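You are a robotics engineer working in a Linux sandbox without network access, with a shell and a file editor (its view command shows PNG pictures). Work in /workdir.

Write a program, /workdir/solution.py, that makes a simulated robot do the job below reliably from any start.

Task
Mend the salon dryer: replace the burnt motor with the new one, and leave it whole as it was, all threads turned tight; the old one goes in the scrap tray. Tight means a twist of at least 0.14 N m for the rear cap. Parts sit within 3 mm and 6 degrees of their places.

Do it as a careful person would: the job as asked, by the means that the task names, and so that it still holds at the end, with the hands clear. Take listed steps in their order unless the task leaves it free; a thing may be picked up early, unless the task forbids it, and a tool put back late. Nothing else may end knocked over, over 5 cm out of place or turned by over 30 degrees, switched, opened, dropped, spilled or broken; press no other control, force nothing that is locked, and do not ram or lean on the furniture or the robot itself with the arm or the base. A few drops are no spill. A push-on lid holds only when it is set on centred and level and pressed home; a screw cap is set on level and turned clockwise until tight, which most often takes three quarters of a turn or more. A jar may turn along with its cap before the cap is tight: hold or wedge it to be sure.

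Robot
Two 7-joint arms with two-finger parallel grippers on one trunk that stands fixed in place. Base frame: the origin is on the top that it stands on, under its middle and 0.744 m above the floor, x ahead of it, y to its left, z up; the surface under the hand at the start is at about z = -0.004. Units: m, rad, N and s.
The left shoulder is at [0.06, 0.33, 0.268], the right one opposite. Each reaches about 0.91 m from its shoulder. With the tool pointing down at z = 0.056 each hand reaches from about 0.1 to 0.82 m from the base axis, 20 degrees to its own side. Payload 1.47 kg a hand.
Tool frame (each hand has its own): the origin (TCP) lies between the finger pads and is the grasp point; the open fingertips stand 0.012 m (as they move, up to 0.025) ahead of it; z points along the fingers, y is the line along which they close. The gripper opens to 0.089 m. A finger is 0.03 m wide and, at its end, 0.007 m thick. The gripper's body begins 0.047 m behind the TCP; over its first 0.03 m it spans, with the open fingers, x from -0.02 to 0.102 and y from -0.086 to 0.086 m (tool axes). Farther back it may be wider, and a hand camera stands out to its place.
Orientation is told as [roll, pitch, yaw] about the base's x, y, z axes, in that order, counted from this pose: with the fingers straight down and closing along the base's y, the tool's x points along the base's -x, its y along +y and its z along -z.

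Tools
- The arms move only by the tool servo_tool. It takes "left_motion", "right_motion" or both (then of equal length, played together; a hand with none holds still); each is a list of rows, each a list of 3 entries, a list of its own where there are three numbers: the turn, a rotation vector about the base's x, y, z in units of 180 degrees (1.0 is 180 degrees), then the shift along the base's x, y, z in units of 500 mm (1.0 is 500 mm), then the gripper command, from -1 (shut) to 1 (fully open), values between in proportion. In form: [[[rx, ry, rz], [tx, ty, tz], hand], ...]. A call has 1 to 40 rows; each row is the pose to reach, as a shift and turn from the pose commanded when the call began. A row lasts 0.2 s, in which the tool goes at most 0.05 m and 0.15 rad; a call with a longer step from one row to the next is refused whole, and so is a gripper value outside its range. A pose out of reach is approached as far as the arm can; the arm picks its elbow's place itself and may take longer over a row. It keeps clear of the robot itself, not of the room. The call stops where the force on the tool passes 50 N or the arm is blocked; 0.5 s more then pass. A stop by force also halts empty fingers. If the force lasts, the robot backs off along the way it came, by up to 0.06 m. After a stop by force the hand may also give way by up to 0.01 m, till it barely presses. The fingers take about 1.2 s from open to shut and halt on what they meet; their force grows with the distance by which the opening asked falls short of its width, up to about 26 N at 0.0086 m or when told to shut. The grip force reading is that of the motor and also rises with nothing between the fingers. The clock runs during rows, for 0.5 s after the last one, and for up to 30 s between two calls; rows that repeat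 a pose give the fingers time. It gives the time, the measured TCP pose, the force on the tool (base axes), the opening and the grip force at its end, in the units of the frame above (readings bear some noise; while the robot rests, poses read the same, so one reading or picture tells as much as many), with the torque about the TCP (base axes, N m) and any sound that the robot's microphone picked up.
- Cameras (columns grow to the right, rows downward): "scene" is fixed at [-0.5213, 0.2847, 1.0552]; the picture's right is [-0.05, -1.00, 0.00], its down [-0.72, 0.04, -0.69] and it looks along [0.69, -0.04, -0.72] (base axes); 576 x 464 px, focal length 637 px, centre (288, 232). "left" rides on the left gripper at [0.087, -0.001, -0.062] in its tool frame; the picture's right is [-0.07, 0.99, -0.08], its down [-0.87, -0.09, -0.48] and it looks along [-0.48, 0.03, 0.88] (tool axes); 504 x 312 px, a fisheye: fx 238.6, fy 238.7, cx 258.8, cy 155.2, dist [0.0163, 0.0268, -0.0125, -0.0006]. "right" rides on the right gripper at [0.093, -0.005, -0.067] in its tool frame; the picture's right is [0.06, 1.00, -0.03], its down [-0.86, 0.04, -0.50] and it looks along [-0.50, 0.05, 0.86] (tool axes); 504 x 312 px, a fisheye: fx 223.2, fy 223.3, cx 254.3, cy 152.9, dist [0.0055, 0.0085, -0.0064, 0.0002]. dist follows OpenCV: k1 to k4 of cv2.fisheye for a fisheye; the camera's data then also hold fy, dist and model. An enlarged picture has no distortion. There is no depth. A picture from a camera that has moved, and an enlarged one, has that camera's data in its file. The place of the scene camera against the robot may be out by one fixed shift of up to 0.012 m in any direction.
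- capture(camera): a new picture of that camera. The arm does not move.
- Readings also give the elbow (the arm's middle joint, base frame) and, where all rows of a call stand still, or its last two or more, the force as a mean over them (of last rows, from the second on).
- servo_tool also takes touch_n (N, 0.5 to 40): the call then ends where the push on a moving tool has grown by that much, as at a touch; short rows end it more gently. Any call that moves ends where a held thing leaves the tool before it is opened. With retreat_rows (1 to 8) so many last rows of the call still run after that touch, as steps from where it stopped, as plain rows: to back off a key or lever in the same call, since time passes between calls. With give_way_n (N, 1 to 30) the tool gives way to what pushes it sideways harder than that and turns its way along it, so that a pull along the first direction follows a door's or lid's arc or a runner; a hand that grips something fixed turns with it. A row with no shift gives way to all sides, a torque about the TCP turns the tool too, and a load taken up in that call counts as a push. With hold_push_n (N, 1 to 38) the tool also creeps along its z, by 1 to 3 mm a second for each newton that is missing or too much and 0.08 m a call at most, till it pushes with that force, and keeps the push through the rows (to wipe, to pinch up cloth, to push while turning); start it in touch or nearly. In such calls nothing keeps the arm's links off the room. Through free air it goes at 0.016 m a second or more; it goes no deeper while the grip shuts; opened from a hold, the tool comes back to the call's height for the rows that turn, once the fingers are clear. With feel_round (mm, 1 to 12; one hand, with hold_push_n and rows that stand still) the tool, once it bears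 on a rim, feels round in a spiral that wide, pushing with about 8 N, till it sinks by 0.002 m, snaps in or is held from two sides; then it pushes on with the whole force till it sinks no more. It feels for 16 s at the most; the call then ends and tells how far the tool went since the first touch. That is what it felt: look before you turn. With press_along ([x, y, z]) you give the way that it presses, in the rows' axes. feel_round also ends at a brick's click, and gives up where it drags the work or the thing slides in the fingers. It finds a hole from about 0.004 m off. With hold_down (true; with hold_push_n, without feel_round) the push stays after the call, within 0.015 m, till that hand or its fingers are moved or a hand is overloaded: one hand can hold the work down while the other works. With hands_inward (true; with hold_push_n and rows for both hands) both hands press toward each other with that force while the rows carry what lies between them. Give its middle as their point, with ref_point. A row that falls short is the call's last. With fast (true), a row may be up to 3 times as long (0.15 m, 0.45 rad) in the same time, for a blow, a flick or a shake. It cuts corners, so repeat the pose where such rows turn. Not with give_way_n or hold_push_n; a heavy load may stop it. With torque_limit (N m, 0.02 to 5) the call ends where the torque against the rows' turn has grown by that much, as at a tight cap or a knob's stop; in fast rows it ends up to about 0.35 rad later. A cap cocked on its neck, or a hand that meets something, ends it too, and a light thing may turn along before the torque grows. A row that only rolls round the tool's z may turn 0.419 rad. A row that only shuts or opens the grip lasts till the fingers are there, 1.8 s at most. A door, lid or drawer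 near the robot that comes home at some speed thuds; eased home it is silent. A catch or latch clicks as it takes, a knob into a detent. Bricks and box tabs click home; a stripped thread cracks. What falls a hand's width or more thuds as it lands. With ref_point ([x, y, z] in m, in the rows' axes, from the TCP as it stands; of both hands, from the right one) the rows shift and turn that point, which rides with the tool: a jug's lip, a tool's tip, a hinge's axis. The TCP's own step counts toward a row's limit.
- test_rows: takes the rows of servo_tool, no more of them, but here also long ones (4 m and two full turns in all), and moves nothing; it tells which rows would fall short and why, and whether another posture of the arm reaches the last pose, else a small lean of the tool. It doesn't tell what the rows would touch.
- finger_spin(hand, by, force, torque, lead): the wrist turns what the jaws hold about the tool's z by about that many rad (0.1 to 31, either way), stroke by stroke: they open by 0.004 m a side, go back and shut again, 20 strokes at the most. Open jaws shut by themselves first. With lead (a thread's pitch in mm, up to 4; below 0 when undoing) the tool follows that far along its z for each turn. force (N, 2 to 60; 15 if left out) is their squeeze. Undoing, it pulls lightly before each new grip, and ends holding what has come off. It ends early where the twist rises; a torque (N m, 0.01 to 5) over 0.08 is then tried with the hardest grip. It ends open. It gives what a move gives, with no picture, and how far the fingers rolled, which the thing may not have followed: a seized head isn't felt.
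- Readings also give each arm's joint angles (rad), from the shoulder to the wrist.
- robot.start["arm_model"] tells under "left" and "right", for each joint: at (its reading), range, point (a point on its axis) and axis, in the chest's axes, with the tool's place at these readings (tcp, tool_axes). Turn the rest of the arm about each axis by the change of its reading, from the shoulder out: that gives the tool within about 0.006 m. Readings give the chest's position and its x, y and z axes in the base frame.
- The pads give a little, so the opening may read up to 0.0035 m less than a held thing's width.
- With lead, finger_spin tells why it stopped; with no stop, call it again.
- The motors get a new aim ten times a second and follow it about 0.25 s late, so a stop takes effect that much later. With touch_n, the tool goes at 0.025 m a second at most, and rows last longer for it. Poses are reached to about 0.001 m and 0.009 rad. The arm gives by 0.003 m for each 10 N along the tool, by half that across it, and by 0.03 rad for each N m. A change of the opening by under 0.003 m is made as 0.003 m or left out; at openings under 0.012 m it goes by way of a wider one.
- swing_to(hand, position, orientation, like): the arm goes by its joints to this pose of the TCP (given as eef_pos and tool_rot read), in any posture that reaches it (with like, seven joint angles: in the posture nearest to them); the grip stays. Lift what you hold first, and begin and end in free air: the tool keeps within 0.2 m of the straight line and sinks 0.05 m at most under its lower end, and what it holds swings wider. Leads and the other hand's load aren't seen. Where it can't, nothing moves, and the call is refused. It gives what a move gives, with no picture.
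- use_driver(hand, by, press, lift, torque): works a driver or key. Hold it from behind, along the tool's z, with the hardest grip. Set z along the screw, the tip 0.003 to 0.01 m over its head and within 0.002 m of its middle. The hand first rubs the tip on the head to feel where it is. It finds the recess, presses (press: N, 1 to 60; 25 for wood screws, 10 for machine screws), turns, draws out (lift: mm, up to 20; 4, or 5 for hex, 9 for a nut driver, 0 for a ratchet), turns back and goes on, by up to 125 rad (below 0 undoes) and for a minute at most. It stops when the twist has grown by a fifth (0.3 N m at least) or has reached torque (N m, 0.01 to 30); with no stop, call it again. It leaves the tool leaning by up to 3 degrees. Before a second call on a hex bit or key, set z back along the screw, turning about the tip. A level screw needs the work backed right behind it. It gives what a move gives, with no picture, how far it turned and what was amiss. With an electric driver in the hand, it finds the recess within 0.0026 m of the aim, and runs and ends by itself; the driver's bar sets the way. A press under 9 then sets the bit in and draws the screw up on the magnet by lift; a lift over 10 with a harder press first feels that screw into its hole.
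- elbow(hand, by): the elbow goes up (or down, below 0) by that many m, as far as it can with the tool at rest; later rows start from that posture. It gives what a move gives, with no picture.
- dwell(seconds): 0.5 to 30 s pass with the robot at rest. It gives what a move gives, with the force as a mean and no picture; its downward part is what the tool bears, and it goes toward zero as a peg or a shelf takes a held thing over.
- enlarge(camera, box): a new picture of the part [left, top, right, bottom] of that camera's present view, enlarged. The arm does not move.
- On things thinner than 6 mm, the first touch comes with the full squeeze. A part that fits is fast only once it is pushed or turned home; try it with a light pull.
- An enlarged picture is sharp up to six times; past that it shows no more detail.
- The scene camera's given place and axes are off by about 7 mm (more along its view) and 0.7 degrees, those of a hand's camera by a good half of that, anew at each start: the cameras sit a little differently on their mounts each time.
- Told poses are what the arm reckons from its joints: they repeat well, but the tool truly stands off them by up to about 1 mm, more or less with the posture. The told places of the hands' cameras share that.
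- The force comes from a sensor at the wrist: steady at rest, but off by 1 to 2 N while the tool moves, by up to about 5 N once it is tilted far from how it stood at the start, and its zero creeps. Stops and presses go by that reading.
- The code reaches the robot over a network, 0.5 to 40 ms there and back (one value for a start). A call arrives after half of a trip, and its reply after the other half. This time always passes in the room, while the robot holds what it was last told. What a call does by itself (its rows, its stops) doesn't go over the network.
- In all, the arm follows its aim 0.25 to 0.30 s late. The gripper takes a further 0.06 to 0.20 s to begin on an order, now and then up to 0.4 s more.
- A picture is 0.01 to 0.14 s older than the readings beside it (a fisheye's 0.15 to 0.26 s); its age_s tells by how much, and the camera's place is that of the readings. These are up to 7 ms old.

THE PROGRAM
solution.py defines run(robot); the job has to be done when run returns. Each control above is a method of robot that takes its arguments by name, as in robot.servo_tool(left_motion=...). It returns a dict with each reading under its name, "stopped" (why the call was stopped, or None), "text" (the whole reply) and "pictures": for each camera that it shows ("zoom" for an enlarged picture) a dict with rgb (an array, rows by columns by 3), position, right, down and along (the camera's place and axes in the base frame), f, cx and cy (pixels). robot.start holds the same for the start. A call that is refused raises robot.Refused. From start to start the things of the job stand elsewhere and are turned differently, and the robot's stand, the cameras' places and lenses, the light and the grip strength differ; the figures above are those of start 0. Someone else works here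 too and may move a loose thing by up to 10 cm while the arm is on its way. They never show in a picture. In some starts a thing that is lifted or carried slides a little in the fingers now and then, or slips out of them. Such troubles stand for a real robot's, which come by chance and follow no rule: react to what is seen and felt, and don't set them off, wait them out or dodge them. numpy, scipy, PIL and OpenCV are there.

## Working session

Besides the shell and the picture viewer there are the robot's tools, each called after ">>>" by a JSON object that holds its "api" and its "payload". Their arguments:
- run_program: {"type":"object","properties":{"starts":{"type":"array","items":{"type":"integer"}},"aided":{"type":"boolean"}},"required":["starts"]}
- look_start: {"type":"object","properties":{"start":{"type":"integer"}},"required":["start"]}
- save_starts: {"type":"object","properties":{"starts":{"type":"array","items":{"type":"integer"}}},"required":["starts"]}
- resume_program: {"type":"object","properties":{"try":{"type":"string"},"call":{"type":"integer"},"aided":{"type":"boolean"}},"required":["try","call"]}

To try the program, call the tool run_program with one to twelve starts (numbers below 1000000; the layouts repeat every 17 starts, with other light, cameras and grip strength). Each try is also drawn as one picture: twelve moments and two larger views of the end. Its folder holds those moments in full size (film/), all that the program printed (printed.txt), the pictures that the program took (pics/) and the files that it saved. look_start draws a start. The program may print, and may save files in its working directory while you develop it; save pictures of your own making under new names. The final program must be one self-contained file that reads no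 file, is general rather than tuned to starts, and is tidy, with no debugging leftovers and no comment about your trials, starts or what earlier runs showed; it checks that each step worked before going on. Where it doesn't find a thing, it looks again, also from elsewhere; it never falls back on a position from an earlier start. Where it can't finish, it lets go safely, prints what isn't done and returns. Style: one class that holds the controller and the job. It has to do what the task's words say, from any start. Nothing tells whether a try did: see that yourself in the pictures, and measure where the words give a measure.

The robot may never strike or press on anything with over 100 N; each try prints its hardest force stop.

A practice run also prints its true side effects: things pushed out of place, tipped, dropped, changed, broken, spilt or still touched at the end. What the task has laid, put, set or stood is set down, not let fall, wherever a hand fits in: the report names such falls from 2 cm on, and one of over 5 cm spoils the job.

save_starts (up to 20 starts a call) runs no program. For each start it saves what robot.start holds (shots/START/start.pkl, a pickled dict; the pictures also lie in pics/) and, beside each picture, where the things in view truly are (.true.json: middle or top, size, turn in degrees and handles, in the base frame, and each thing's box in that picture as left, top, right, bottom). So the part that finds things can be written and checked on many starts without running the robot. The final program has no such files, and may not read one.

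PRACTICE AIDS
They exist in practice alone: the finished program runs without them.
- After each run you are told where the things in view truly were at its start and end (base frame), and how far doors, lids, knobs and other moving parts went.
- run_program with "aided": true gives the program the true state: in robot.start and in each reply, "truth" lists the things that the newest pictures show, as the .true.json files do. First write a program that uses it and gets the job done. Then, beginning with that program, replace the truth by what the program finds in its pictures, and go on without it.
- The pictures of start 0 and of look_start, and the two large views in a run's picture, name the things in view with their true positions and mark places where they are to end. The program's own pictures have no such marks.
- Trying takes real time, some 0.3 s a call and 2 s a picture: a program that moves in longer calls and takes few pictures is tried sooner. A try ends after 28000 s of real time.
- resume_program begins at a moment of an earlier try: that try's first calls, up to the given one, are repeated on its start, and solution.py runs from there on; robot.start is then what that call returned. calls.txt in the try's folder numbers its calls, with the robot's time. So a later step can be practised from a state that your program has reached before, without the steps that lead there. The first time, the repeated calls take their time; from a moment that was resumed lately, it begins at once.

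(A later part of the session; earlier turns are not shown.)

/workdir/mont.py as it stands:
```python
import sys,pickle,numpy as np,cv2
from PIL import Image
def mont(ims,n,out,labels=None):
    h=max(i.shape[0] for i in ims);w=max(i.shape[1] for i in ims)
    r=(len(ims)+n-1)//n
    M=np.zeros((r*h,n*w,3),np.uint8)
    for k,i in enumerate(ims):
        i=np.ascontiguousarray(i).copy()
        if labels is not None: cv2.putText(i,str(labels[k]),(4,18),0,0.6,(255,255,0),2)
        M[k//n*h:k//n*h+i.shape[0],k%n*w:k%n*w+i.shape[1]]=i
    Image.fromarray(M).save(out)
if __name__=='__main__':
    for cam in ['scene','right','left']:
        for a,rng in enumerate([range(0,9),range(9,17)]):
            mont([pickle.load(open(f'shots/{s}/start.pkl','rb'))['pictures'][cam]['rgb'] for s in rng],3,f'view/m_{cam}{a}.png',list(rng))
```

```bash
cd /workdir && sed -n 420,1000p src/main.py
```

```text
        """Tops of what stands round a target: the dryer, the tray, loose parts, the arm's
        column, and a slope like the leaflet's wherever the table was not seen."""
        heights = ndimage.distance_transform_edt(~self.bench) * grid_step(self.map) * 1.75
        heights = np.minimum(heights, 0.3)
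        offsets = self.map - self.axis
        along, across = offsets @ heading(self.handle), offsets @ heading(self.handle + np.pi / 2)
        shapes = [(span(offsets) < 0.035, CAP.seat - 0.01),
                  ((along > 0) & (along < 0.195) & (np.abs(across) < 0.03), HANDLE_TOP + 0.01),
                  (span(self.map - self.shoulder("left")) < 0.055, 0.3)]
        if span(self.tray[0] - target) > self.tray[1]:
            shapes.append((span(self.map - self.tray[0]) < 1.2 * self.tray[1], TRAY_RIM))
        shapes += [(span(self.map - top) < 0.028, part.height)
                   for part, top in self.places.items() if span(top - target) > 0.02]
        for inside, height in shapes:
            heights = np.maximum(heights, inside * height)
        keep = (heights > 0) & (span(self.map - target) < 0.2)
        return np.c_[self.map[keep][:, :2], self.table + heights[keep]][::2]

    def reach_for(self, target, gap, leans=(0.0, 0.15, -0.15, 0.3, -0.3)):
        """Go over a TCP target on the table; gives the yaw and lean with which it is best reached."""
        tops, outline = self.obstacles(target), hand_outline(gap)
        middle = self.mid_yaw("left", target)

        def merit(way):
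            offsets = (target + outline @ tool_axes(*way).T)[:, None] - tops
            room = np.where(offsets[..., 2] > 0, np.linalg.norm(offsets, axis=-1), span(offsets))
            return min(room.min(initial=1.0), 0.03) - 0.03 * abs(way[1]) - 0.001 * abs(way[0] - middle)

        ways = [(middle + roll, lean) for roll in np.linspace(-2.8, 2.8, 29) for lean in leans]
        for yaw, lean in sorted(ways, key=merit, reverse=True):
            path = [(target + height * UP, tool_axes(yaw, lean)) for height in (HOVER, -0.003)]
            if any(self.posture("left", *pose) is None for pose in path):
                continue
            try:
                self.go_over(target, yaw)
            except Setback:
                if self.state["stopped"]:
                    raise
                continue
            if self.in_reach("left", path):
                return yaw, lean
        raise Setback("the left hand finds no way down to the table there")

    # --------------------------------------------------------------- looking

    def in_tool_frame(self, picture):
        position, axes = self.pose("left")
        return moved_camera(picture, axes.T, -axes.T @ position)

    def placed(self, picture, pose, mount):
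        """A picture told in the tool frame, put right for the mount and into the base frame."""
        return moved_camera(moved_camera(picture, turn(mount[:3]), mount[3:]), pose[1], pose[0])

    def photo(self, point=None, radius=None):
        """A picture of the left camera at rest, enlarged round a point if one is given."""
        self.state = self.robot.dwell(seconds=0.5)
        if point is None:
            picture = self.robot.capture(camera="left")["pictures"]["left"]
        else:
            view = self.placed(self.lens, self.pose("left"), self.mount)
            rim = project(view, point + radius * heading(np.arange(16) * np.pi / 8))
            size = view["rgb"].shape[1::-1]
            low, high = np.clip(rim.min(axis=0), 0, size), np.clip(rim.max(axis=0), 0, size)
            if min(high - low) < 16:
                return self.photo()
            picture = self.robot.enlarge(camera="left", box=[int(v) for v in (*low, *high)])["pictures"]["zoom"]
        return self.placed(self.in_tool_frame(picture), self.pose("left"), self.mount)

    def sight(self, part, guess, reach):
        return find_top(self.photo(guess, reach + 0.03), part, guess, reach)

    def map_at(self, height):
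        return self.map + (self.table + height) * UP

    def survey(self):
        """Map the table, and find the dryer and the tray on it."""
        self.park_right()
        pictures = []
        for azimuth in SURVEY:
            self.go_to_lookout(azimuth)
            pictures.append(self.photo())
        middle = span(self.map - self.map.mean(axis=(0, 1)) + 0.08 * heading(SURVEY[1])) < 0.25
        bare = np.sum([bare_table(picture, self.map_at(0), middle) for picture in pictures], axis=0)
        patches, _ = ndimage.label(ndimage.binary_opening(bare > 0, iterations=2))
        table = patches == 1 + np.bincount(patches[middle], minlength=2)[1:].argmax()
        cells = 0.09 / grid_step(self.map)
        self.bench = ndimage.distance_transform_edt(ndimage.distance_transform_edt(~table) <= cells) > cells
        self.free = table & (bare > 1)
        self.axis = self.search_dryer(pictures)
        self.calibrate()
        self.handle = find_handle(pictures, at_height(self.axis, self.table + HANDLE_TOP - 0.015))
        self.tray = next(filter(None, (self.tray_in(picture) for picture in pictures)), None) or self.search_tray()

    def lookouts(self, near=None):
        """Visit the places from which the table is looked over, the nearest first."""
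        wanted = bearing((self.aim["left"][0] if near is None else near) - self.shoulder("left"))
        for azimuths in (SURVEY, (0.9, 0.0, -0.7, -1.15)):
            for azimuth in sorted(azimuths, key=lambda a: abs(a - wanted)):
                try:
                    self.go_to_lookout(azimuth)
                except Setback:
                    if self.state["stopped"]:
                        raise
                    continue
                yield self.photo()

    def search_dryer(self, pictures):
        """The cap's top. The leaflet shows one too, but not in one place in all pictures."""
        grid = self.map_at(CAP.seat)
        fine = level_grid(grid.mean(axis=(0, 1)), 0.56, 0.002)
        inland = ndimage.distance_transform_edt(self.bench) * grid_step(grid) > 0.035
        scores = np.mean([ndimage.maximum_filter(top_scores(picture, CAP, fine), 7)[::2, ::2]
                          for picture in pictures], axis=0)
        for _ in self.lookouts():
            for guess in peaks(scores * inland, grid, 0.2, 0.04, 3):
                top = self.sight(CAP, guess, 0.03)
                if top is not None:
                    return top
        raise Stuck("the dryer is not to be seen")

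    def search_part(self, part, near):
        """Look closely at every small thing on the table until the part turns up."""
        r = span(level_grid(0.0, 0.06, grid_step(self.map)))
        for picture in self.lookouts(near):
            clutter = ~bare_table(picture, self.map_at(part.height / 2), self.free)
            scores = window_mean(clutter, r < 0.024) - window_mean(clutter, (r > 0.04) & (r < 0.06))
            for guess in peaks(scores * self.bench, self.map_at(part.height * self.scale), 0.2, 0.06, 7):
                top = self.sight(part, guess, 0.06)
                if top is not None:
                    return top
        raise Stuck(f"the {part.name} is not to be seen standing on the table")

    def tray_in(self, picture):
        return find_tray(picture, level_grid(self.map_at(TRAY_RIM - 0.003).mean(axis=(0, 1)), 0.45, 0.002))

    def search_tray(self):
        for picture in self.lookouts():
            tray = self.tray_in(picture)
            if tray:
                return tray
        raise Stuck("the scrap tray is not to be seen")

    def feel_top(self, lowest):
        """The height of what lies under the shut fingertips; None if nothing does above lowest."""
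        self.grip("left", 0.0)
        touched = self.lower("left", lowest + FINGERTIP, 3)
        return self.pose("left")[0][2] - FINGERTIP if touched else None

    def calibrate(self):
        """Find the dryer's axis and the camera's true mount together: see the cap's badge
        from several sides and heights, and feel how high it is."""
        yaw, views = self.mid_yaw("left", self.axis), []

        def view():
            picture = self.photo(self.axis, 0.045)
            top = find_top(picture, CAP, self.axis, 0.025)
            if top is not None:
                views.append((self.in_tool_frame(picture), self.pose("left"), project(picture, top)))

        def misfit(guess):
            errors = [(project(self.placed(picture, pose, guess[2:]), at_height(guess, self.axis[2])) - pixel)
                      / picture["f"] for picture, pose, pixel in views]
            return np.r_[np.ravel(errors) / 0.002, guess[2:5] / 0.008, guess[5:] / 0.004]

        self.swing("left", self.axis + 0.17 * UP, tool_axes(yaw))
        view()
        for roll in (-2.1, 2.1, 0.0):
            self.swing("left", self.axis + 0.06 * UP, tool_axes(yaw + roll))
            view()
        top = self.feel_top(self.axis[2] - 0.03)
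        if top is None:
            raise Stuck("the rear cap is not where it was seen")
        self.axis = at_height(self.axis, top)
        self.move("left", self.axis + 0.032 * UP)
        self.grip("left", FULL_GAP)
        self.move("left", self.axis + 0.018 * UP)
        view()
        self.rise("left")
        if len(views) < 4:
            raise Stuck("the rear cap does not show clearly")
        fit = least_squares(misfit, np.r_[self.axis[:2], self.mount], x_scale=0.001)
        self.axis, self.mount = at_height(fit.x, top), fit.x[2:]
        self.table = top - CAP.seat

    def measure_table(self):
        """Feel the table's height; the cap's height over it gives the parts' size."""
        spot = self.free_spot()
        self.move_clear("left", spot + 0.045 * UP)
        table = self.feel_top(self.table - 0.015)
        self.rise("left")
        if table is None or abs(table - self.table) > 0.014:
            raise Setback("the table was not felt where it should be")
        self.table, self.scale = table, (self.axis[2] - table) / CAP.seat

    def free_spot(self):
        """Go over a bare spot of the table, away from the handle; gives that spot."""
        for _ in range(TRIES):
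            grid = self.map_at(0)
            room = ndimage.distance_transform_edt(self.free) * grid_step(grid)
            for top in self.places.values():
                room = np.minimum(room, span(grid - top) - 0.03)
            out = span(grid - self.shoulder("left"))
            usable = ((out > 0.21) & (out < 0.5) & (grid[..., 0] > 0.1) & (span(grid - self.axis) > 0.13)
                      & (ndimage.distance_transform_edt(self.bench) * grid_step(grid) > 0.09)
                      & ((grid - self.axis) @ heading(self.handle) < -0.06))
            merit = 10 * np.minimum(room, 0.07) - span(grid - self.axis)
            spot = grid[np.unravel_index(np.where(usable, merit, -9).argmax(), merit.shape)]
            self.reach_for(spot + 0.025 * UP, 0.07, leans=(0.0,))
            bare = bare_table(self.photo(), grid, self.free & (span(grid - spot) < 0.15))
            taken = ~bare & (span(grid - spot) < 0.045)
            if taken.sum() < 12:
                return spot
            self.free &= ~taken
        raise Setback("no bare spot was found on the table")

    # -------------------------------------------------------------- handling

    def seat(self, part):
        return at_height(self.axis, self.table + part.seat * self.scale)

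    def work_yaw(self):
        """The left hand's yaw at the dryer: the camera away from the handle, if the wrist can."""
        middle = self.mid_yaw("left", self.axis)
        return middle + np.clip((self.handle - middle + np.pi) % (2 * np.pi) - np.pi, -2.6, 2.6)

    def open_round(self, part):
        self.held = None
        self.grip("left", part.width * self.scale + 0.016)

    def squeeze(self, part):
        self.grip("left", 0.0)
        if abs(self.state["left_finger_gap"] - part.width * self.scale) > 0.006:
            raise Setback(f"the fingers did not close on the {part.name}")

    def grasp(self, part, top, yaw, lean=0.0):
        """Take hold of a part from just above it, and note how it sits in the hand."""
        self.open_round(part)
        self.move_clear("left", top + (part.grip + 0.012 * abs(lean)) * UP, tool_axes(yaw, lean))
        self.squeeze(part)
        position, axes = self.pose("left")
        self.held, self.held_top, self.held_lean = part, axes.T @ (top - position) * [1, 0, 1], lean

    def check_held(self):
        if self.state["left_finger_gap"] < self.held.width * self.scale - 0.008:
            raise Setback(f"the {self.held.name} slipped out of the fingers")

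    def pick_up(self, part):
        """Find a part on the table, wherever it is by now, and lift it."""
        top = near = self.places.pop(part, None)
        self.open_round(part)
        for _ in range(TRIES):
            guess = self.search_part(part, near) if top is None else top
            yaw, lean = self.reach_for(guess + part.grip * UP, self.gap["left"])
            top = self.sight(part, guess, 0.11)
            if top is None or span(top - guess) > 0.012:
                continue
            self.move_clear("left", top + HOVER * UP, tool_axes(yaw, lean))
            top = self.sight(part, top, 0.012)
            if top is not None:
                break
        else:
            raise Setback(f"the {part.name} is not where it was seen")
        self.places[part] = top
        self.grasp(part, top, yaw, lean)
        ring = fit_level_ring(self.photo(top, 0.035), part, top)
        self.held_ring = ring[1] if ring else part.ring * self.scale
        self.rise("left")
        self.check_held()

    def look_in_hand(self):
        """Measure how the held part sits in the fingers, since it may have slid."""
        part, (position, axes) = self.held, self.pose("left")
        picture = self.in_tool_frame(self.photo(position + axes @ self.held_top, 0.04))
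        top, lean, share = max((fit_held_ring(picture, part, self.held_top + sunk * UP, self.held_lean, self.held_ring)
                                for sunk in np.arange(-0.003, 0.013, 0.003)), key=lambda fit: fit[2])
        if share < 0.6:
            raise Setback(f"the {part.name} does not show clearly in the fingers")
        self.held_top, self.held_lean = top, lean

    def put_down(self, spot, axes):
        """Lower the held part onto a spot under the hand and let go once it bears."""
        part = self.held
        self.check_held()
        top = spot + part.height * self.scale * UP
        target = top - axes @ self.held_top
        self.places[part] = top
        self.move_clear("left", target + 0.025 * UP, axes)
        if not self.lower("left", target[2] - 0.01, 4):
            raise Setback(f"nothing was felt under the {part.name}")
        self.open_round(part)
        self.rise("left")

    def put_aside(self):
        spot = self.free_spot()
        self.put_down(spot, self.aim["left"][1])

    def top_on_dryer(self, part):
        """Feel for the part on the dryer's axis; gives its top, or None if it is not there."""
        seat = self.seat(part)
        self.go_over(seat, self.work_yaw())
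        self.move_clear("left", seat + (part.height + FINGERTIP + 0.005) * UP)
        top = self.feel_top(seat[2] - 0.003)
        self.servo("left", 0.012 * UP)
        return None if top is None else at_height(seat, top)

    def hold_dryer(self):
        """Press the handle into its stand with the right hand, which leans away from the left."""
        tip = at_height(self.axis + HOLD_POINT * heading(self.handle), self.table + HANDLE_TOP * self.scale)
        away = bearing(heading(self.handle) + 2 * heading(self.mid_yaw("right", tip)))
        axes = turn(0.45 * heading(away + np.pi / 2)) @ tool_axes(away + np.pi / 2)
        target = tip - FINGERTIP * axes[:, 2]
        self.grip("right", 0.0)
        self.swing("right", target + 0.3 * UP, axes)
        self.move_clear("right", target + 0.02 * UP)
        if not self.lower("right", target[2] - 0.012, 5):
            raise Setback("the right hand did not feel the handle")
        self.servo("right", rest=8, hold_push_n=10, hold_down=True, press_along=[0, 0, -1])

    def release_dryer(self):
        if self.aim["right"][0][2] < 0.5:
            self.park_right()

    def roll(self, angle, **options):
        """Turn the left hand about the dryer's axis; above zero undoes the cap."""
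        return self.servo("left", spin=angle * UP, **options)

    def grasp_cap(self, top, roll):
        """Grip the cap on the dryer, with the wrist rolled so far from its middle."""
        yaw = self.mid_yaw("left", top) + roll
        self.open_round(CAP)
        self.move("left", at_height(self.aim["left"][0], max(self.aim["left"][0][2], top[2] + HOVER)))
        self.swing("left", top + HOVER * UP, tool_axes(yaw))
        self.grasp(CAP, top, yaw)

    def unscrew_cap(self, top):
        """Undo the cap stroke by stroke until it lifts freely."""
        climb = THREAD_PITCH * self.scale * STROKE / (2 * np.pi) * UP
        self.grasp_cap(top, -STROKE / 2)
        for stroke in range(8):
            self.roll(STROKE, shift=climb)
            if stroke >= 2:
                self.servo("left", rest=2)
                before = self.state["left_ft_force"][2]
                snagged = self.servo("left", 0.005 * UP, pace=0.002, rest=3, touch_n=6)
                if not snagged and self.state["left_ft_force"][2] > -1.5:
                    return
                self.servo("left", -0.005 * UP, pace=0.002, touch_n=6)
            self.grip("left", CAP.width * self.scale + 0.014)
            self.roll(-STROKE, spin_pace=0.4)
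            self.squeeze(CAP)
        raise Stuck("the rear cap does not come off")

    def insert(self):
        """Lower the held part into its place on the dryer and let go of it there."""
        part, yaw = self.held, self.work_yaw()
        seat = self.seat(part)
        self.go_over(seat, yaw)
        for nudge in (0 * UP, 0 * UP, *(0.0018 * heading(yaw + np.pi * np.array([0, 1, 0.5, 1.5])))):
            self.check_held()
            self.look_in_hand()
            axes = tool_axes(yaw, self.held_lean)
            home = seat + nudge - axes @ self.held_top
            clear = home + (part.height * self.scale + 0.002) * UP
            self.move_clear("left", clear, axes)
            self.lower("left", home[2] - 0.004, 5 if part is CAP else 10)
            if self.pose("left")[0][2] < home[2] + part.entered:
                self.open_round(part)
                self.move("left", at_height(self.aim["left"][0], seat[2] + HOVER + 0.01))
                return
            self.move("left", clear)
        raise Setback(f"the {part.name} does not enter its place")

    # --------------------------------------------------------------- the job

    def remove_cap(self):
        top = self.top_on_dryer(CAP)
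        if top is not None:
            self.unscrew_cap(top)
            self.rise("left")
            self.put_aside()

    def pull_out(self, part):
        """Pull a part straight off the held dryer. Tells whether it was there."""
        if self.aim["right"][0][2] > 0.5:
            self.hold_dryer()
        top = self.top_on_dryer(part)
        if top is None:
            return False
        self.grasp(part, top, self.work_yaw())
        self.servo("left", 0.04 * UP, pace=0.002)
        self.check_held()
        self.rise("left")
        return True

    def remove_filter(self):
        if self.pull_out(FILTER):
            self.put_aside()

    def scrap_old_motor(self):
        if not self.pull_out(OLD_MOTOR):
            self.release_dryer()
            self.pick_up(OLD_MOTOR)
        for _ in range(TRIES):
            middle = self.tray[0]
            out = middle - self.shoulder("left")
            spot = at_height(middle + np.clip(0.19 - span(out), 0, 0.015) * heading(bearing(out)),
                             self.table + TRAY_FLOOR)
            way = self.reach_for(spot + (OLD_MOTOR.height + OLD_MOTOR.grip) * UP, 0.055, leans=(0.0, 0.1, 0.2, 0.3))
            self.release_dryer()
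            self.tray = self.tray_in(self.photo()) or self.search_tray()
            if span(self.tray[0] - middle) < 0.008:
                break
        else:
            raise Setback("the scrap tray is not where it was seen")
        self.put_down(spot, tool_axes(*way))
        top, tray = self.sight(OLD_MOTOR, self.places[OLD_MOTOR], 0.05), self.tray_in(self.photo())
        if top is None or tray is None or span(top - tray[0]) > tray[1]:
            raise Setback("the burnt motor is not seen in the scrap tray")

    def fit(self, part, force):
        """Put a push-fit part in and press it home with the fingertips on its rim."""
        seat = self.seat(part)
        self.pick_up(part)
        self.insert()
        self.places.pop(part)
        self.swing("left", seat + (HOVER + 0.01) * UP, tool_axes(self.work_yaw()))
        self.grip("left", part.width * self.scale - 0.015)
        pressed = self.lower("left", seat[2] + FINGERTIP - 0.015, force)
        proud = self.pose("left")[0][2] - FINGERTIP - seat[2]
        self.move("left", seat + HOVER * UP)
        top = self.sight(part, seat, 0.012)
        self.rise("left")
        if not pressed or top is None or span(top - seat) > 0.002:
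            raise Setback(f"the {part.name} does not sit in its place")

    def fit_motor(self):
        self.fit(NEW_MOTOR, 25)

    def fit_filter(self):
        self.fit(FILTER, 12)

    def fit_cap(self):
        self.pick_up(CAP)
        self.insert()
        self.places.pop(CAP)
        self.grasp_cap(self.seat(CAP) + 0.003 * UP, STROKE / 2)
        rolled = 0.0
        for _ in range(24):
            if rolled > STROKE - 0.01:
                self.grip("left", CAP.width * self.scale + 0.014)
                self.roll(rolled, spin_pace=0.4)
                self.squeeze(CAP)
                rolled = 0.0
            rolled += STROKE / 4
            if self.roll(-STROKE / 4, hold_push_n=4, torque_limit=0.12):
                break
        self.grasp_cap(self.seat(CAP), 1.0)
        for _ in range(40):
            self.roll(-0.05, rest=3)
            if self.state["left_ft_torque"][2] > TIGHT:
                break
        else:
            raise Setback("the rear cap does not get tight")
        self.open_round(CAP)
        self.rise("left")

    def recover(self):
        """After a setback: free the left hand and bring it up."""
        if self.held and self.state["left_finger_gap"] > 0.02:
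            self.put_aside()
        self.held = None
        self.rise("left")

    def attempt(self, step):
        for _ in range(TRIES):
            try:
                return step()
            except Setback as setback:
                reason = setback
                print(f"Setback: {reason}")
                self.recover()
        raise Stuck(reason)

    def run(self):
        steps = [("find the dryer", self.survey), ("measure the table", self.measure_table),
                 ("take off the rear cap", self.remove_cap), ("take off the lint filter", self.remove_filter),
                 ("put the burnt motor in the scrap tray", self.scrap_old_motor),
                 ("fit the new motor", self.fit_motor), ("fit the lint filter", self.fit_filter),
                 ("screw the rear cap tight", self.fit_cap)]
        for index, (_, step) in enumerate(steps):
            try:
                self.attempt(step)
            except (Stuck, Setback) as reason:
                print(f"Stopped: {reason}. Not done: {'; '.join(name for name, _ in steps[index:])}.")
                return
        print("The dryer is mended.")


def run(robot):
    DryerRepair(robot).run()
```

```bash
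cd /workdir && cat dev/debug.py dev/xbase.py dev/x4.py show.py; ls; ls runs 2>/dev/null | tail -30
```

```text
# ---- development logging
import builtins, functools, pickle, sys, traceback
_LOG = open('log.txt', 'w')
def print(*a):
    builtins.print(*a, file=_LOG, flush=True)
    if str(a[0]).startswith(('Setback', 'Stopped', 'The dryer', 'Traceback')): builtins.print(str(a[0])[-260:])
np.set_printoptions(precision=4, suppress=True, linewidth=220)
class Spy:
    def __init__(s, robot): s._r = robot; s.start = robot.start; s.Refused = robot.Refused; s.T = {}; s.n = 0
    def __getattr__(s, name):
        f = getattr(s._r, name)
        def g(**kw):
            s.n += 1
            try: r = f(**kw)
            except s.Refused as e: print('   REFUSED', name, str(e)[:200]); raise
            for t in r.get('truth', []): s.T[t['name']] = t
            if name in ('servo_tool', 'swing_to'):
                h = kw.get('hand') or ('left' if 'left_motion' in kw else 'right')
                who = '<'.join([f.name for f in traceback.extract_stack()[:-1] if f.name not in ('w', 'servo', 'move')][:-4:-1])
                extra = [l[:150] for l in r['text'].split('\n') if not l.startswith(('left_', 'right_', 'chest', 'time')) and 'joints allow' not in l]
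                extra = ['TOUCH' if 'as much as was asked' in e else e for e in extra]
                print(f"  {s.n} {r['time']} {h[0]} {who} p{np.round(np.array(r[h+'_eef_pos'])*1000,1)} r{r[h+'_tool_rot']} F{r[h+'_ft_force']} Tz{r[h+'_ft_torque'][2]} g{r[h+'_finger_gap']}", *extra)
            if name == 'test_rows' and 'every' not in r['text']: print('   TEST', r['text'][:200])
            return r
        return g
def _truth(self, part):
    t = self.robot.T.get(part.name)
    return '' if t is None else f"TRUE {t['centre']} top {t['foot_top_z'][1]} tilt {t['tilt']} yaw {t['yaw']}"
def _wrap(name, after):
    f = getattr(DryerRepair, name)
    @functools.wraps(f)
    def w(self, *a, **k):
        r = f(self, *a, **k); after(self, r, *a); return r
    setattr(DryerRepair, name, w)
PICS = []
_wrap('photo', lambda s, r, *a: PICS.append(dict(pic=r, args=a, pose=s.pose('left'), T=dict(s.robot.T), n=s.robot.n, table=s.table, scale=s.scale, held=(s.held and s.held.name, s.held_top, s.held_lean, s.held_ring), who=[f.name for f in traceback.extract_stack() if f.name != 'w'][-6:-1])))
_wrap('sight', lambda s, r, part, g, *a: print('SIGHT', part.name, g, '->', r, _truth(s, part)))
_wrap('calibrate', lambda s, r: print('CALIB', s.axis, s.mount, _truth(s, CAP)))
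_wrap('measure_table', lambda s, r: print('TABLE', round(s.table, 4), round(s.scale, 3), 'handle', np.degrees(s.handle), 'tray', s.tray))
_wrap('reach_for', lambda s, r, t, *a: print('REACH', t, np.array(r) - [s.mid_yaw('left', t), 0]))
_wrap('pick_up', lambda s, r, p: print('PICKED', p.name, s.held_top, s.held_lean, s.held_ring, s.pose('left')[0] + s.pose('left')[1] @ s.held_top, _truth(s, p)))
_wrap('look_in_hand', lambda s, r: print('INHAND', s.held.name, s.held_top, round(s.held_lean, 3), s.pose('left')[0] + s.pose('left')[1] @ s.held_top, _truth(s, s.held)))
_wrap('top_on_dryer', lambda s, r, p: print('FELT', p.name, r, s.seat(p), _truth(s, p)))
_wrap('open_round', lambda s, r, p: s.robot.T and print('   open', p.name, _truth(s, p)))
def run(robot):
    job = DryerRepair(Spy(robot))
    try: job.run()
    except Exception: print(traceback.format_exc())
    finally:
        pickle.dump(PICS, open('pics.pkl', 'wb'))
import numpy as np, cv2, pickle, time
from scipy.spatial.transform import Rotation as Rot
np.set_printoptions(precision=4,suppress=True,linewidth=200)
DOWN=np.diag([-1.,1,-1])
def ori(yaw,pitch=0.): return Rot.from_euler('xyz',[0,pitch,yaw]).as_matrix()@DOWN
def project(p,X):
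    X=np.asarray(X,float)-p['position']
    x,y,z=X@p['right'],X@p['down'],X@p['along']
    if p.get('model')=='fisheye':
        r=np.hypot(x,y)+1e-12; t=np.arctan2(r,z); k=p['dist']
        d=t*(1+k[0]*t**2+k[1]*t**4+k[2]*t**6+k[3]*t**8)
        return np.stack([p['cx']+p['f']*d*x/r,p['cy']+p['fy']*d*y/r],-1)
    return np.stack([p['cx']+p['f']*x/z,p['cy']+p['f']*y/z],-1)
class X:
    def __init__(s,robot):
        s.robot=robot; s.r=robot.start; s.grip={'left':1.,'right':1.}; s.T={}
        s.upd(robot.start); s.cp={};s.cR={}
        for h in s.grip: s.sync(h)
    def sync(s,h): s.cp[h]=s.pos(h); s.cR[h]=s.R(h)
    def upd(s,r):
        if 'left_eef_pos' in r: s.r=r
        for t in r.get('truth',[]): s.T[t['name']]=t
        return r
    def pos(s,h): return np.array(s.r[h+'_eef_pos'])
    def R(s,h): return Rot.from_euler('xyz',s.r[h+'_tool_rot']).as_matrix()@DOWN
    def show(s,h,tag):
        r=s.r
        extra=[l for l in r['text'].split('\n') if not l.startswith(('left_','right_','chest','time'))]
        print(tag,'t',r['time'],'p',r[h+'_eef_pos'],'err',np.round(1000*(s.pos(h)-s.cp[h]),1),'rot',r[h+'_tool_rot'],'F',r[h+'_ft_force'],'T',r[h+'_ft_torque'],'gap',r[h+'_finger_gap'],r[h+'_gripper_force'],[('TOUCH' if 'changed by as much' in e else e[:200]) for e in extra if 'joints allow' not in e])
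    def rows(s,h,d,rv,g,step=0.045,hold=0):
        n=max(1,int(np.ceil(max(np.linalg.norm(d)/step,np.linalg.norm(rv)/0.14))))
        rows=[[list(map(float,rv*k/n/np.pi)),list(map(float,d*k/n/0.5)),float(g)] for k in range(1,n+1)]
        return rows+[rows[-1]]*hold
    def rel(s,h,d=(0,0,0),rv=(0,0,0),g=None,step=0.045,hold=0,tag='',**kw):
        if g is not None: s.grip[h]=g
        s.upd(s.robot.servo_tool(**{h+'_motion':s.rows(h,np.array(d,float),np.array(rv,float),s.grip[h],step,hold)},**kw))
        s.cp[h]=s.cp[h]+d; s.cR[h]=Rot.from_rotvec(rv).as_matrix()@s.cR[h]
        if s.r['stopped'] or 'hold_push_n' in kw or 'give_way_n' in kw: s.sync(h)
        if tag is not None: s.show(h,tag)
        return s.r
    def go(s,h,p,R=None,**kw):
        rv=np.zeros(3) if R is None else Rot.from_matrix(R@s.cR[h].T).as_rotvec()
        return s.rel(h,np.array(p)-s.cp[h],rv,**kw)
    def test(s,h,poses):
        rows=[[list(map(float,Rot.from_matrix(R@s.R(h).T).as_rotvec()/np.pi)),list(map(float,(np.array(p)-s.pos(h))/0.5)),1] for p,R in poses]
        return s.robot.test_rows(**{h+'_motion':rows})['text']
    def cap(s,c): return s.upd(s.robot.capture(camera=c))['pictures'][c]
    def zoom(s,c,P,rad,pic=None):
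        pic=pic or s.cap(c)
        u=project(pic,P); w=pic['f']*rad/np.linalg.norm(np.array(P)-pic['position'])
        H,W=pic['rgb'].shape[:2]
        box=[max(0,u[0]-w),max(0,u[1]-w),min(W,u[0]+w),min(H,u[1]+w)]
        return s.upd(s.robot.enlarge(camera=c,box=[int(b) for b in box]))['pictures']['zoom']
    def tr(s,*names):
        for n in names:
            t=s.T.get(n)
            if t: print('   TRUE',n,t['centre'],t['size'],t['yaw'],t['tilt'],t['foot_top_z'])
SH={'left':np.array([0.06,0.33]),'right':np.array([0.06,-0.33])}
def polar_path(x,h,p,psi,tilt=0,n=6,zt=0.2):
    p0=x.cp[h];e=Rot.from_matrix(x.cR[h]@DOWN).as_euler('xyz')
    d0=p0[:2]-SH[h];d1=np.array(p[:2])-SH[h]
    a0,a1=np.arctan2(d0[1],d0[0]),np.arctan2(d1[1],d1[0])
    s0=np.array([np.linalg.norm(d0),a0,p0[2],(e[2]-a0)%(2*np.pi),e[1]]);s1=np.array([np.linalg.norm(d1),a1,zt,psi,tilt])
    out=[]
    for k in range(1,n+1):
        r,a,z,ps,t=s0+(s1-s0)*k/n
        out.append((np.array([*(SH[h]+r*np.array([np.cos(a),np.sin(a)])),z]),ori(a+ps,t)))
    out.append((np.array(p),out[-1][1]))
    return out
class Arm:
    def __init__(s,m,chest):
        s.at=np.array(m['at']);s.lim=np.array(m['range']);s.pt=np.array(m['point'])+chest;s.ax=np.array(m['axis']);s.ax/=np.linalg.norm(s.ax,axis=1)[:,None]
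        s.tcp=np.array(m['tcp'])+chest;s.R=np.array(m['tool_axes']).T
    def fk(s,q):
        R=np.eye(3);t=np.zeros(3);P=[];A=[]
        for p,a,M in zip(s.pt,s.ax,Rot.from_rotvec(s.ax*(np.array(q)-s.at)[:,None]).as_matrix()):
            P.append(R@p+t);A.append(R@a);t=t+R@(p-M@p);R=R@M
        return R@s.tcp+t,R@s.R,np.array(P),np.array(A)
    def ik(s,p,R):
        d=np.array(p)-s.pt[0];az=np.arctan2(d[1],d[0])
        q=np.array([az*s.ax[0,2],-0.2,0,2.2,0,1.1,0])
        _,R0,_,A=s.fk(q); q[6]=Rot.from_matrix(R@R0.T).as_rotvec()@A[6]
        for i in range(60):
            t,R0,P,A=s.fk(q)
            e=np.r_[p-t,0.3*Rot.from_matrix(R@R0.T).as_rotvec(),-0.3*q[2]]
            if np.abs(e).max()<1e-5: q[6]=(q[6]+np.pi)%(2*np.pi)-np.pi; return q
            J=np.vstack([np.cross(A,t-P).T,0.3*A.T,0.3*np.eye(7)[2]])
            dq=np.linalg.solve(J.T@J+1e-5*np.eye(7),J.T@e); q+=dq*min(1,0.4/np.abs(dq).max())
        return None
def swing(x,h,p,R,tag='swing'):
    a=Arm(x.robot.start['arm_model'][h],np.array([0,0,0.268]));q=a.ik(np.array(p),R)
    t0=time.time()
    x.upd(x.robot.swing_to(hand=h,position=list(map(float,p)),orientation=list(map(float,Rot.from_matrix(R@DOWN).as_euler('xyz'))),like=list(map(float,q))))
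    x.cp[h]=np.array(p,float);x.cR[h]=R
    if tag: x.show(h,tag);print('   like',q,'got',x.r[h+'_joint angles'],round(time.time()-t0,1))
def azim(h,p): d=np.array(p[:2])-SH[h]; return np.arctan2(d[1],d[0])
def roll(x,h,a,dz=0,step=0.4,tag='roll',**kw):
    n=int(np.ceil(abs(a)/step))
    rows=[[[0,0,a*k/n/np.pi],[0,0,dz*k/n/0.5],x.grip[h]] for k in range(1,n+1)]
    x.upd(x.robot.servo_tool(**{h+'_motion':rows},**kw))
    x.cp[h]=x.cp[h]+[0,0,dz];x.cR[h]=Rot.from_rotvec([0,0,a]).as_matrix()@x.cR[h]
    if x.r['stopped'] or 'hold_push_n' in kw: x.sync(h)
    if tag: x.show(h,tag); print('    ',x.r[h+'_joint angles'])
def run(robot):
    x=X(robot);h='left';x.grip[h]=-1;x.grip['right']=-1;x.cap(h);x.cap('scene')
    o=[];z0=x.pos(h)[2];c=x.pos(h)
    def ex(): return [l[:60] for l in x.r['text'].split('\n') if not l.startswith(('left_','right_','chest','time','stopped')) and 'joints allow' not in l]
    def tr(): x.cap(h);return f" f{x.T['lint filter']['foot_top_z']} m{x.T.get('burnt motor',{}).get('foot_top_z')}"
    def pull(n=8):
        s=''
        for i in range(n): x.rel(h,(0,0,0.0008),hold=3,tag=None);s+=f" {(x.pos(h)[2]-z0)*1000:.1f}:{x.r['left_ft_force'][2]}{ex() or ''}"
        o.append('pull'+s+tr())
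    def push(f):
        x.rel(h,(0,0,-0.02),touch_n=f,step=0.001,tag=None);o.append(f"push {f} {(x.pos(h)[2]-z0)*1000:.1f} {ex()}"+tr())
    pull()
    for f in (4,8,15,25,38): push(f);pull()
    for i in range(12): x.rel(h,(0,0,0.0012),x.cR[h][:,0]*0.12*(-1)**i*(0.5 if i in (0,11) else 1),hold=1,tag=None,ref_point=[0,0,-0.018])
    x.rel(h,(0,0,0.07),tag=None);o.append('out'+tr());R=x.cR[h]
    swing(x,h,[0.4,0.45,0.22],ori(3.3),tag=None);x.rel(h,(0,0,-0.22),touch_n=4,tag=None);x.rel(h,g=0.4,tag=None);x.rel(h,(0,0,0.2),tag=None)
    swing(x,h,[*c[:2],0.22],R,tag=None);x.cap(h);z0=x.T['burnt motor']['foot_top_z'][1]+0.009;x.go(h,[*c[:2],z0],touch_n=5,tag=None);x.rel(h,g=-1,tag=None)
    pull()
    for f in (4,15,25,38): push(f);pull()
    open('log.txt','w').write('\n'.join(o)+'\n')
import sys,glob
from mont import *
ims=[];L=[]
for spec in sys.argv[2:]:
    run,sel=spec.split(':',1)
    P=pickle.load(open(sorted(glob.glob(f'runs/*{run}'))[-1]+'/pics.pkl','rb'))
    for i,p in enumerate(P):
        who=' '.join(p['who']);n=p['n'];N=len(P)
        if eval(sel): ims.append(cv2.resize(p['pic']['rgb'],None,fx=float(sys.argv[1]),fy=float(sys.argv[1]),interpolation=cv2.INTER_AREA));L.append(f'{run[-4:]} {n}')
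mont(ims,min(len(ims),int(3.3/float(sys.argv[1]))),'view/a.png',L)
data
dev
lay.py
mk.sh
mont.py
pics
pics.py
runs
shots
show.py
solution.py
src
start0
topd.py
view
zooms.py
015_start2
015_start3
015_start4
015_start5
015_start6
015_start7
015_start8
016_start10
016_start11
016_start12
016_start13
016_start14
016_start15
016_start16
016_start9
017_start13
018_start3
019_start0
019_start1
019_start13
019_start2
019_start4
019_start5
019_start6
019_start9
020_start2
021_start2
022_start9
023_start2
024_start3
```

```bash
cd /workdir && cat runs/023_start2/log.txt; echo; cat runs/024_start3/log.txt; echo; cat runs/021_start2/log.txt | cut -c1-300 | head -40; ls runs/019_start2 runs/019_start2/film; cat dev/x3.py
```

```text
pull 0.1:-2.9 0.1:-3.4 0.1:-6.5 4.9:0.9 4.2:0.6 4.3:-2.0 4.8:-1.9 5.5:-1.9 f[0.115, 0.136] m[0.082, 0.129]
push 4 0.6 [] f[0.11, 0.131] m[0.079, 0.125]
pull 2.0:-1.9 2.4:-2.0 2.8:-2.0 4.3:-2.2 4.7:-2.2 5.4:-2.2 6.8:-1.5 7.2:-2.5 f[0.116, 0.138] m[0.085, 0.132]
push 8 0.3 [] f[0.109, 0.131] m[0.079, 0.125]
pull 0.5:-2.5 1.0:-2.3 1.7:-2.4 2.5:-2.2 3.9:-2.3 3.9:-2.2 4.6:-2.4 6.4:-2.3 f[0.115, 0.137] m[0.085, 0.131]
push 15 0.2 [] f[0.109, 0.131] m[0.079, 0.125]
pull 0.4:-2.1 1.0:-1.9 1.8:-2.1 2.5:-2.0 3.0:-2.0 4.7:-2.1 5.1:-2.3 5.4:-2.1 f[0.114, 0.136] m[0.085, 0.13]
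push 25 -3.3 [] f[0.109, 0.131] m[0.079, 0.125]
pull -3.3:-3.2 -3.2:-3.1 -3.2:-6.6 -2.8:-8.2 1.2:0.8 1.2:-0.2 1.5:-2.2 2.3:-2.4 f[0.115, 0.136] m[0.082, 0.128]
push 38 -3.2 [] f[0.109, 0.131] m[0.079, 0.125]
pull -3.3:30.3 -3.3:28.2 -3.3:25.6 -3.3:25.5 -3.3:23.3 -3.3:20.8 -3.2:18.8 -3.2:16.0 f[0.109, 0.131] m[0.079, 0.125]
out f[0.184, 0.207] m[0.092, 0.139]
pull 0.5:-0.2 1.0:-0.1 3.1:-2.3 3.1:-1.5 3.5:-1.9 5.3:-1.9 5.7:-2.1 6.9:-1.4 f[-0.003, 0.019] m[0.099, 0.145]
push 4 -12.6 [] f[-0.003, 0.019] m[0.079, 0.126]
pull -12.6:0.0 -12.6:0.2 -12.1:-2.1 -11.2:-2.0 -10.5:-2.0 -10.0:-2.2 -9.0:-1.9 -7.7:-2.0 f[-0.003, 0.019] m[0.084, 0.131]
push 15 -13.0 [] f[-0.003, 0.019] m[0.079, 0.125]
pull -12.8:-2.2 -12.5:-1.7 -10.9:-1.9 -10.5:-2.0 -10.0:-2.1 -9.4:-2.1 -8.4:-2.1 -7.7:-2.2 f[-0.003, 0.019] m[0.085, 0.131]
push 25 -13.2 [] f[-0.003, 0.019] m[0.079, 0.125]
pull -13.0:-2.2 -12.4:-2.0 -11.8:-2.3 -11.0:-2.1 -10.1:-2.5 -9.2:-2.4 -8.8:-2.3 -7.1:-2.1 f[-0.003, 0.019] m[0.086, 0.131]
push 38 -14.4 [] f[-0.003, 0.019] m[0.079, 0.125]
pull -14.4:28.5 -14.4:25.7 -14.4:23.6 -14.4:23.5 -14.4:21.1 -14.4:18.9 -14.4:16.2 -14.4:14.0 f[-0.003, 0.019] m[0.079, 0.125]

pull 0.0:-0.3 0.0:-3.4 0.0:-6.5 0.1:-9.5 3.8:-2.7 3.8:-0.1 4.0:-3.0 5.6:-3.3 f[0.104, 0.125] m[0.071, 0.115]
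push 4 0.1 [] f[0.099, 0.119] m[0.071, 0.115]
pull 0.2:-3.4 0.2:-3.7 0.3:-6.7 3.2:-2.0 3.4:-2.8 3.9:-2.9 5.2:-2.7 5.5:-2.8 f[0.104, 0.125] m[0.071, 0.115]
push 8 0.0 [] f[0.099, 0.119] m[0.071, 0.115]
pull 0.2:-2.8 0.5:-2.8 2.0:-2.8 2.3:-2.9 4.0:-2.7 4.3:-2.6 4.5:-2.8 6.2:-2.8 f[0.105, 0.125] m[0.071, 0.115]
push 15 0.3 [] f[0.099, 0.119] m[0.071, 0.115]
pull 0.4:-3.0 0.4:-3.1 1.5:-3.0 2.4:-3.1 3.4:-2.5 3.8:-2.8 5.3:-2.4 5.3:-2.3 f[0.104, 0.124] m[0.071, 0.115]
push 25 -1.7 [] f[0.099, 0.119] m[0.071, 0.115]
pull -1.6:-2.8 -1.2:-2.8 0.0:-3.0 0.3:-3.1 1.6:-3.4 1.9:-3.3 3.4:-3.4 3.4:-3.3 f[0.104, 0.124] m[0.071, 0.115]
push 38 -2.1 [] f[0.099, 0.119] m[0.071, 0.115]
pull -2.1:27.7 -2.1:25.8 -2.1:23.6 -2.1:23.6 -2.1:21.3 -2.1:18.9 -2.1:16.6 -2.1:14.4 f[0.099, 0.119] m[0.071, 0.115]
out f[0.175, 0.196] m[0.071, 0.116]
pull 0.4:-1.9 1.4:-1.0 2.3:-4.4 2.9:-4.7 3.7:-4.5 4.7:-5.1 5.5:-4.8 6.2:-4.9 f[-0.007, 0.013] m[0.078, 0.122]
push 4 5.1 [] f[-0.007, 0.013] m[0.077, 0.121]
pull 5.2:-3.9 5.8:-5.1 6.7:-4.9 7.4:-5.1 8.5:-5.1 9.1:-5.3 9.8:-5.3 10.7:-5.4 f[-0.007, 0.013] m[0.082, 0.126]
push 15 -1.2 [] f[-0.007, 0.013] m[0.071, 0.114]
pull -0.9:-4.1 -0.9:-4.3 -0.4:-5.2 0.3:-5.2 1.3:-5.0 2.0:-5.0 3.1:-5.0 3.7:-5.3 f[-0.007, 0.013] m[0.076, 0.119]
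push 25 -1.1 [] f[-0.007, 0.013] m[0.071, 0.114]
pull -1.1:-2.0 -1.3:-4.0 -0.6:-5.4 0.1:-5.2 0.8:-5.2 1.7:-5.2 2.6:-5.1 3.3:-5.2 f[-0.007, 0.013] m[0.076, 0.119]
push 38 -1.4 [] f[-0.007, 0.013] m[0.071, 0.114]
pull -1.5:26.0 -1.4:24.6 -1.5:21.4 -1.5:21.3 -1.5:20.1 -1.5:17.7 -1.5:15.3 -1.5:13.1 f[-0.007, 0.013] m[0.071, 0.114]

rock z136.3 F[-0.9, 0.4, 0.5] T[0.09, -0.1, 0.0] f0.12 1 m0 d0
rock z136.3 F[-3.1, -1.1, -1.0] T[0.04, 0.55, -0.01] f0.12 1 m0 d1
rock z137.4 F[0.6, 2.4, -4.2] T[-0.02, -0.52, -0.11] f0.12 1 m0 d1
rock z138.3 F[-2.4, -0.9, -3.1] T[0.04, 0.54, -0.03] f0.12 1 m0 d1
rock z139.4 F[1.3, 0.0, -5.5] T[-0.06, -0.52, -0.01] f0.12 1 m0 d1
rock z140.0 F[-2.4, -0.8, -3.6] T[0.06, 0.5, -0.05] f0.12 0 m0 d0
rock z141.2 F[0.5, -2.6, -4.5] T[0.02, -0.42, -0.13] f0.12 1 m0 d1
rock z142.1 F[-2.1, -1.2, -3.0] T[0.07, 0.43, -0.03] f0.12 0 m0 d0
rock z143.4 F[-1.2, 0.0, -2.6] T[-0.01, -0.42, -0.24] f0.12 1 m0 d1
rock z144.1 F[-2.8, -1.3, -2.1] T[0.0, 0.37, -0.02] f0.12 0 m0 d0
rock z145.4 F[-0.5, -0.5, -1.6] T[0.01, -0.39, -0.23] f0.12 1 m0 d1
rock z145.3 F[-1.1, -3.6, -2.3] T[0.0, 0.22, 0.04] f0.12 0 m0 d0
out z177.1 F[-0.5, -0.5, -0.8] T[0.08, -0.06, -0.02] f0.152 2 m0.131 d0
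w z176.8 F[-0.4, -0.6, -1.0] T[0.09, -0.04, -0.01] f0.151 2 m0.13 d0
w z176.8 F[-0.4, -0.6, -0.9] T[0.09, -0.04, -0.01] f0.151 2 m0.13 d0
w z176.8 F[-0.4, -0.4, -0.8] T[0.07, -0.05, -0.02] f0.151 2 m0.13 d0
runs/019_start2:
calls.txt
film
film.png
log.txt
pics
pics.pkl
printed.txt
solution.py

runs/019_start2/film:
00_0s.png
01_12s.png
02_29s.png
03_41s.png
04_62s.png
05_73s.png
06_100s.png
07_114s.png
08_136s.png
09_158s.png
10_188s.png
11_208s.png
def pose(az,r,z,psi,lean):
    p=np.array([*(SH['left']+r*np.array([np.cos(az),np.sin(az)])),z])
    return p,Rot.from_rotvec(lean*np.array([-np.sin(az),np.cos(az),0])).as_matrix()@ori(az+psi)
def run(robot):
    x=X(robot);h='left'
    x.rel('right',(0,0,0.45-x.pos('right')[2]),tag=None)
    swing(x,'right',[0.195,-0.157,0.55],ori(0.2),tag=None)
    x.rel(h,(0,0,0.02),g=0.3,hold=4,tag=None)
    seen=set()
    for az in (0.5,-1.2,-1.63,-1.9):
      for psi in (np.pi,np.pi-0.8,np.pi+0.8,np.pi-1.57,np.pi+1.57):
        try: swing(x,h,*pose(az,0.19,0.21,psi,0),tag=None)
        except robot.Refused as e: print(az,psi,'refused',str(e)[:80]);continue
        print('az',az,'psi',round(psi,2),x.r['left_joint angles'])
        for r in (0.12,0.135,0.15,0.165):
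            o=''
            for lean in (0,0.1,0.2,0.3,0.4):
                t=x.test(h,[pose(az,0.19,0.16,psi,lean/2),pose(az,r+0.06*lean,0.11,psi,lean),pose(az,r,0.048,psi,lean)])
                o+=' '+('ok' if 'every' in t else '--')
                if 'every' not in t and len(seen)<4 and t[:60] not in seen: seen.add(t[:60]);print(t)
            print('   ',r,o)
    print(' '*1600)
```

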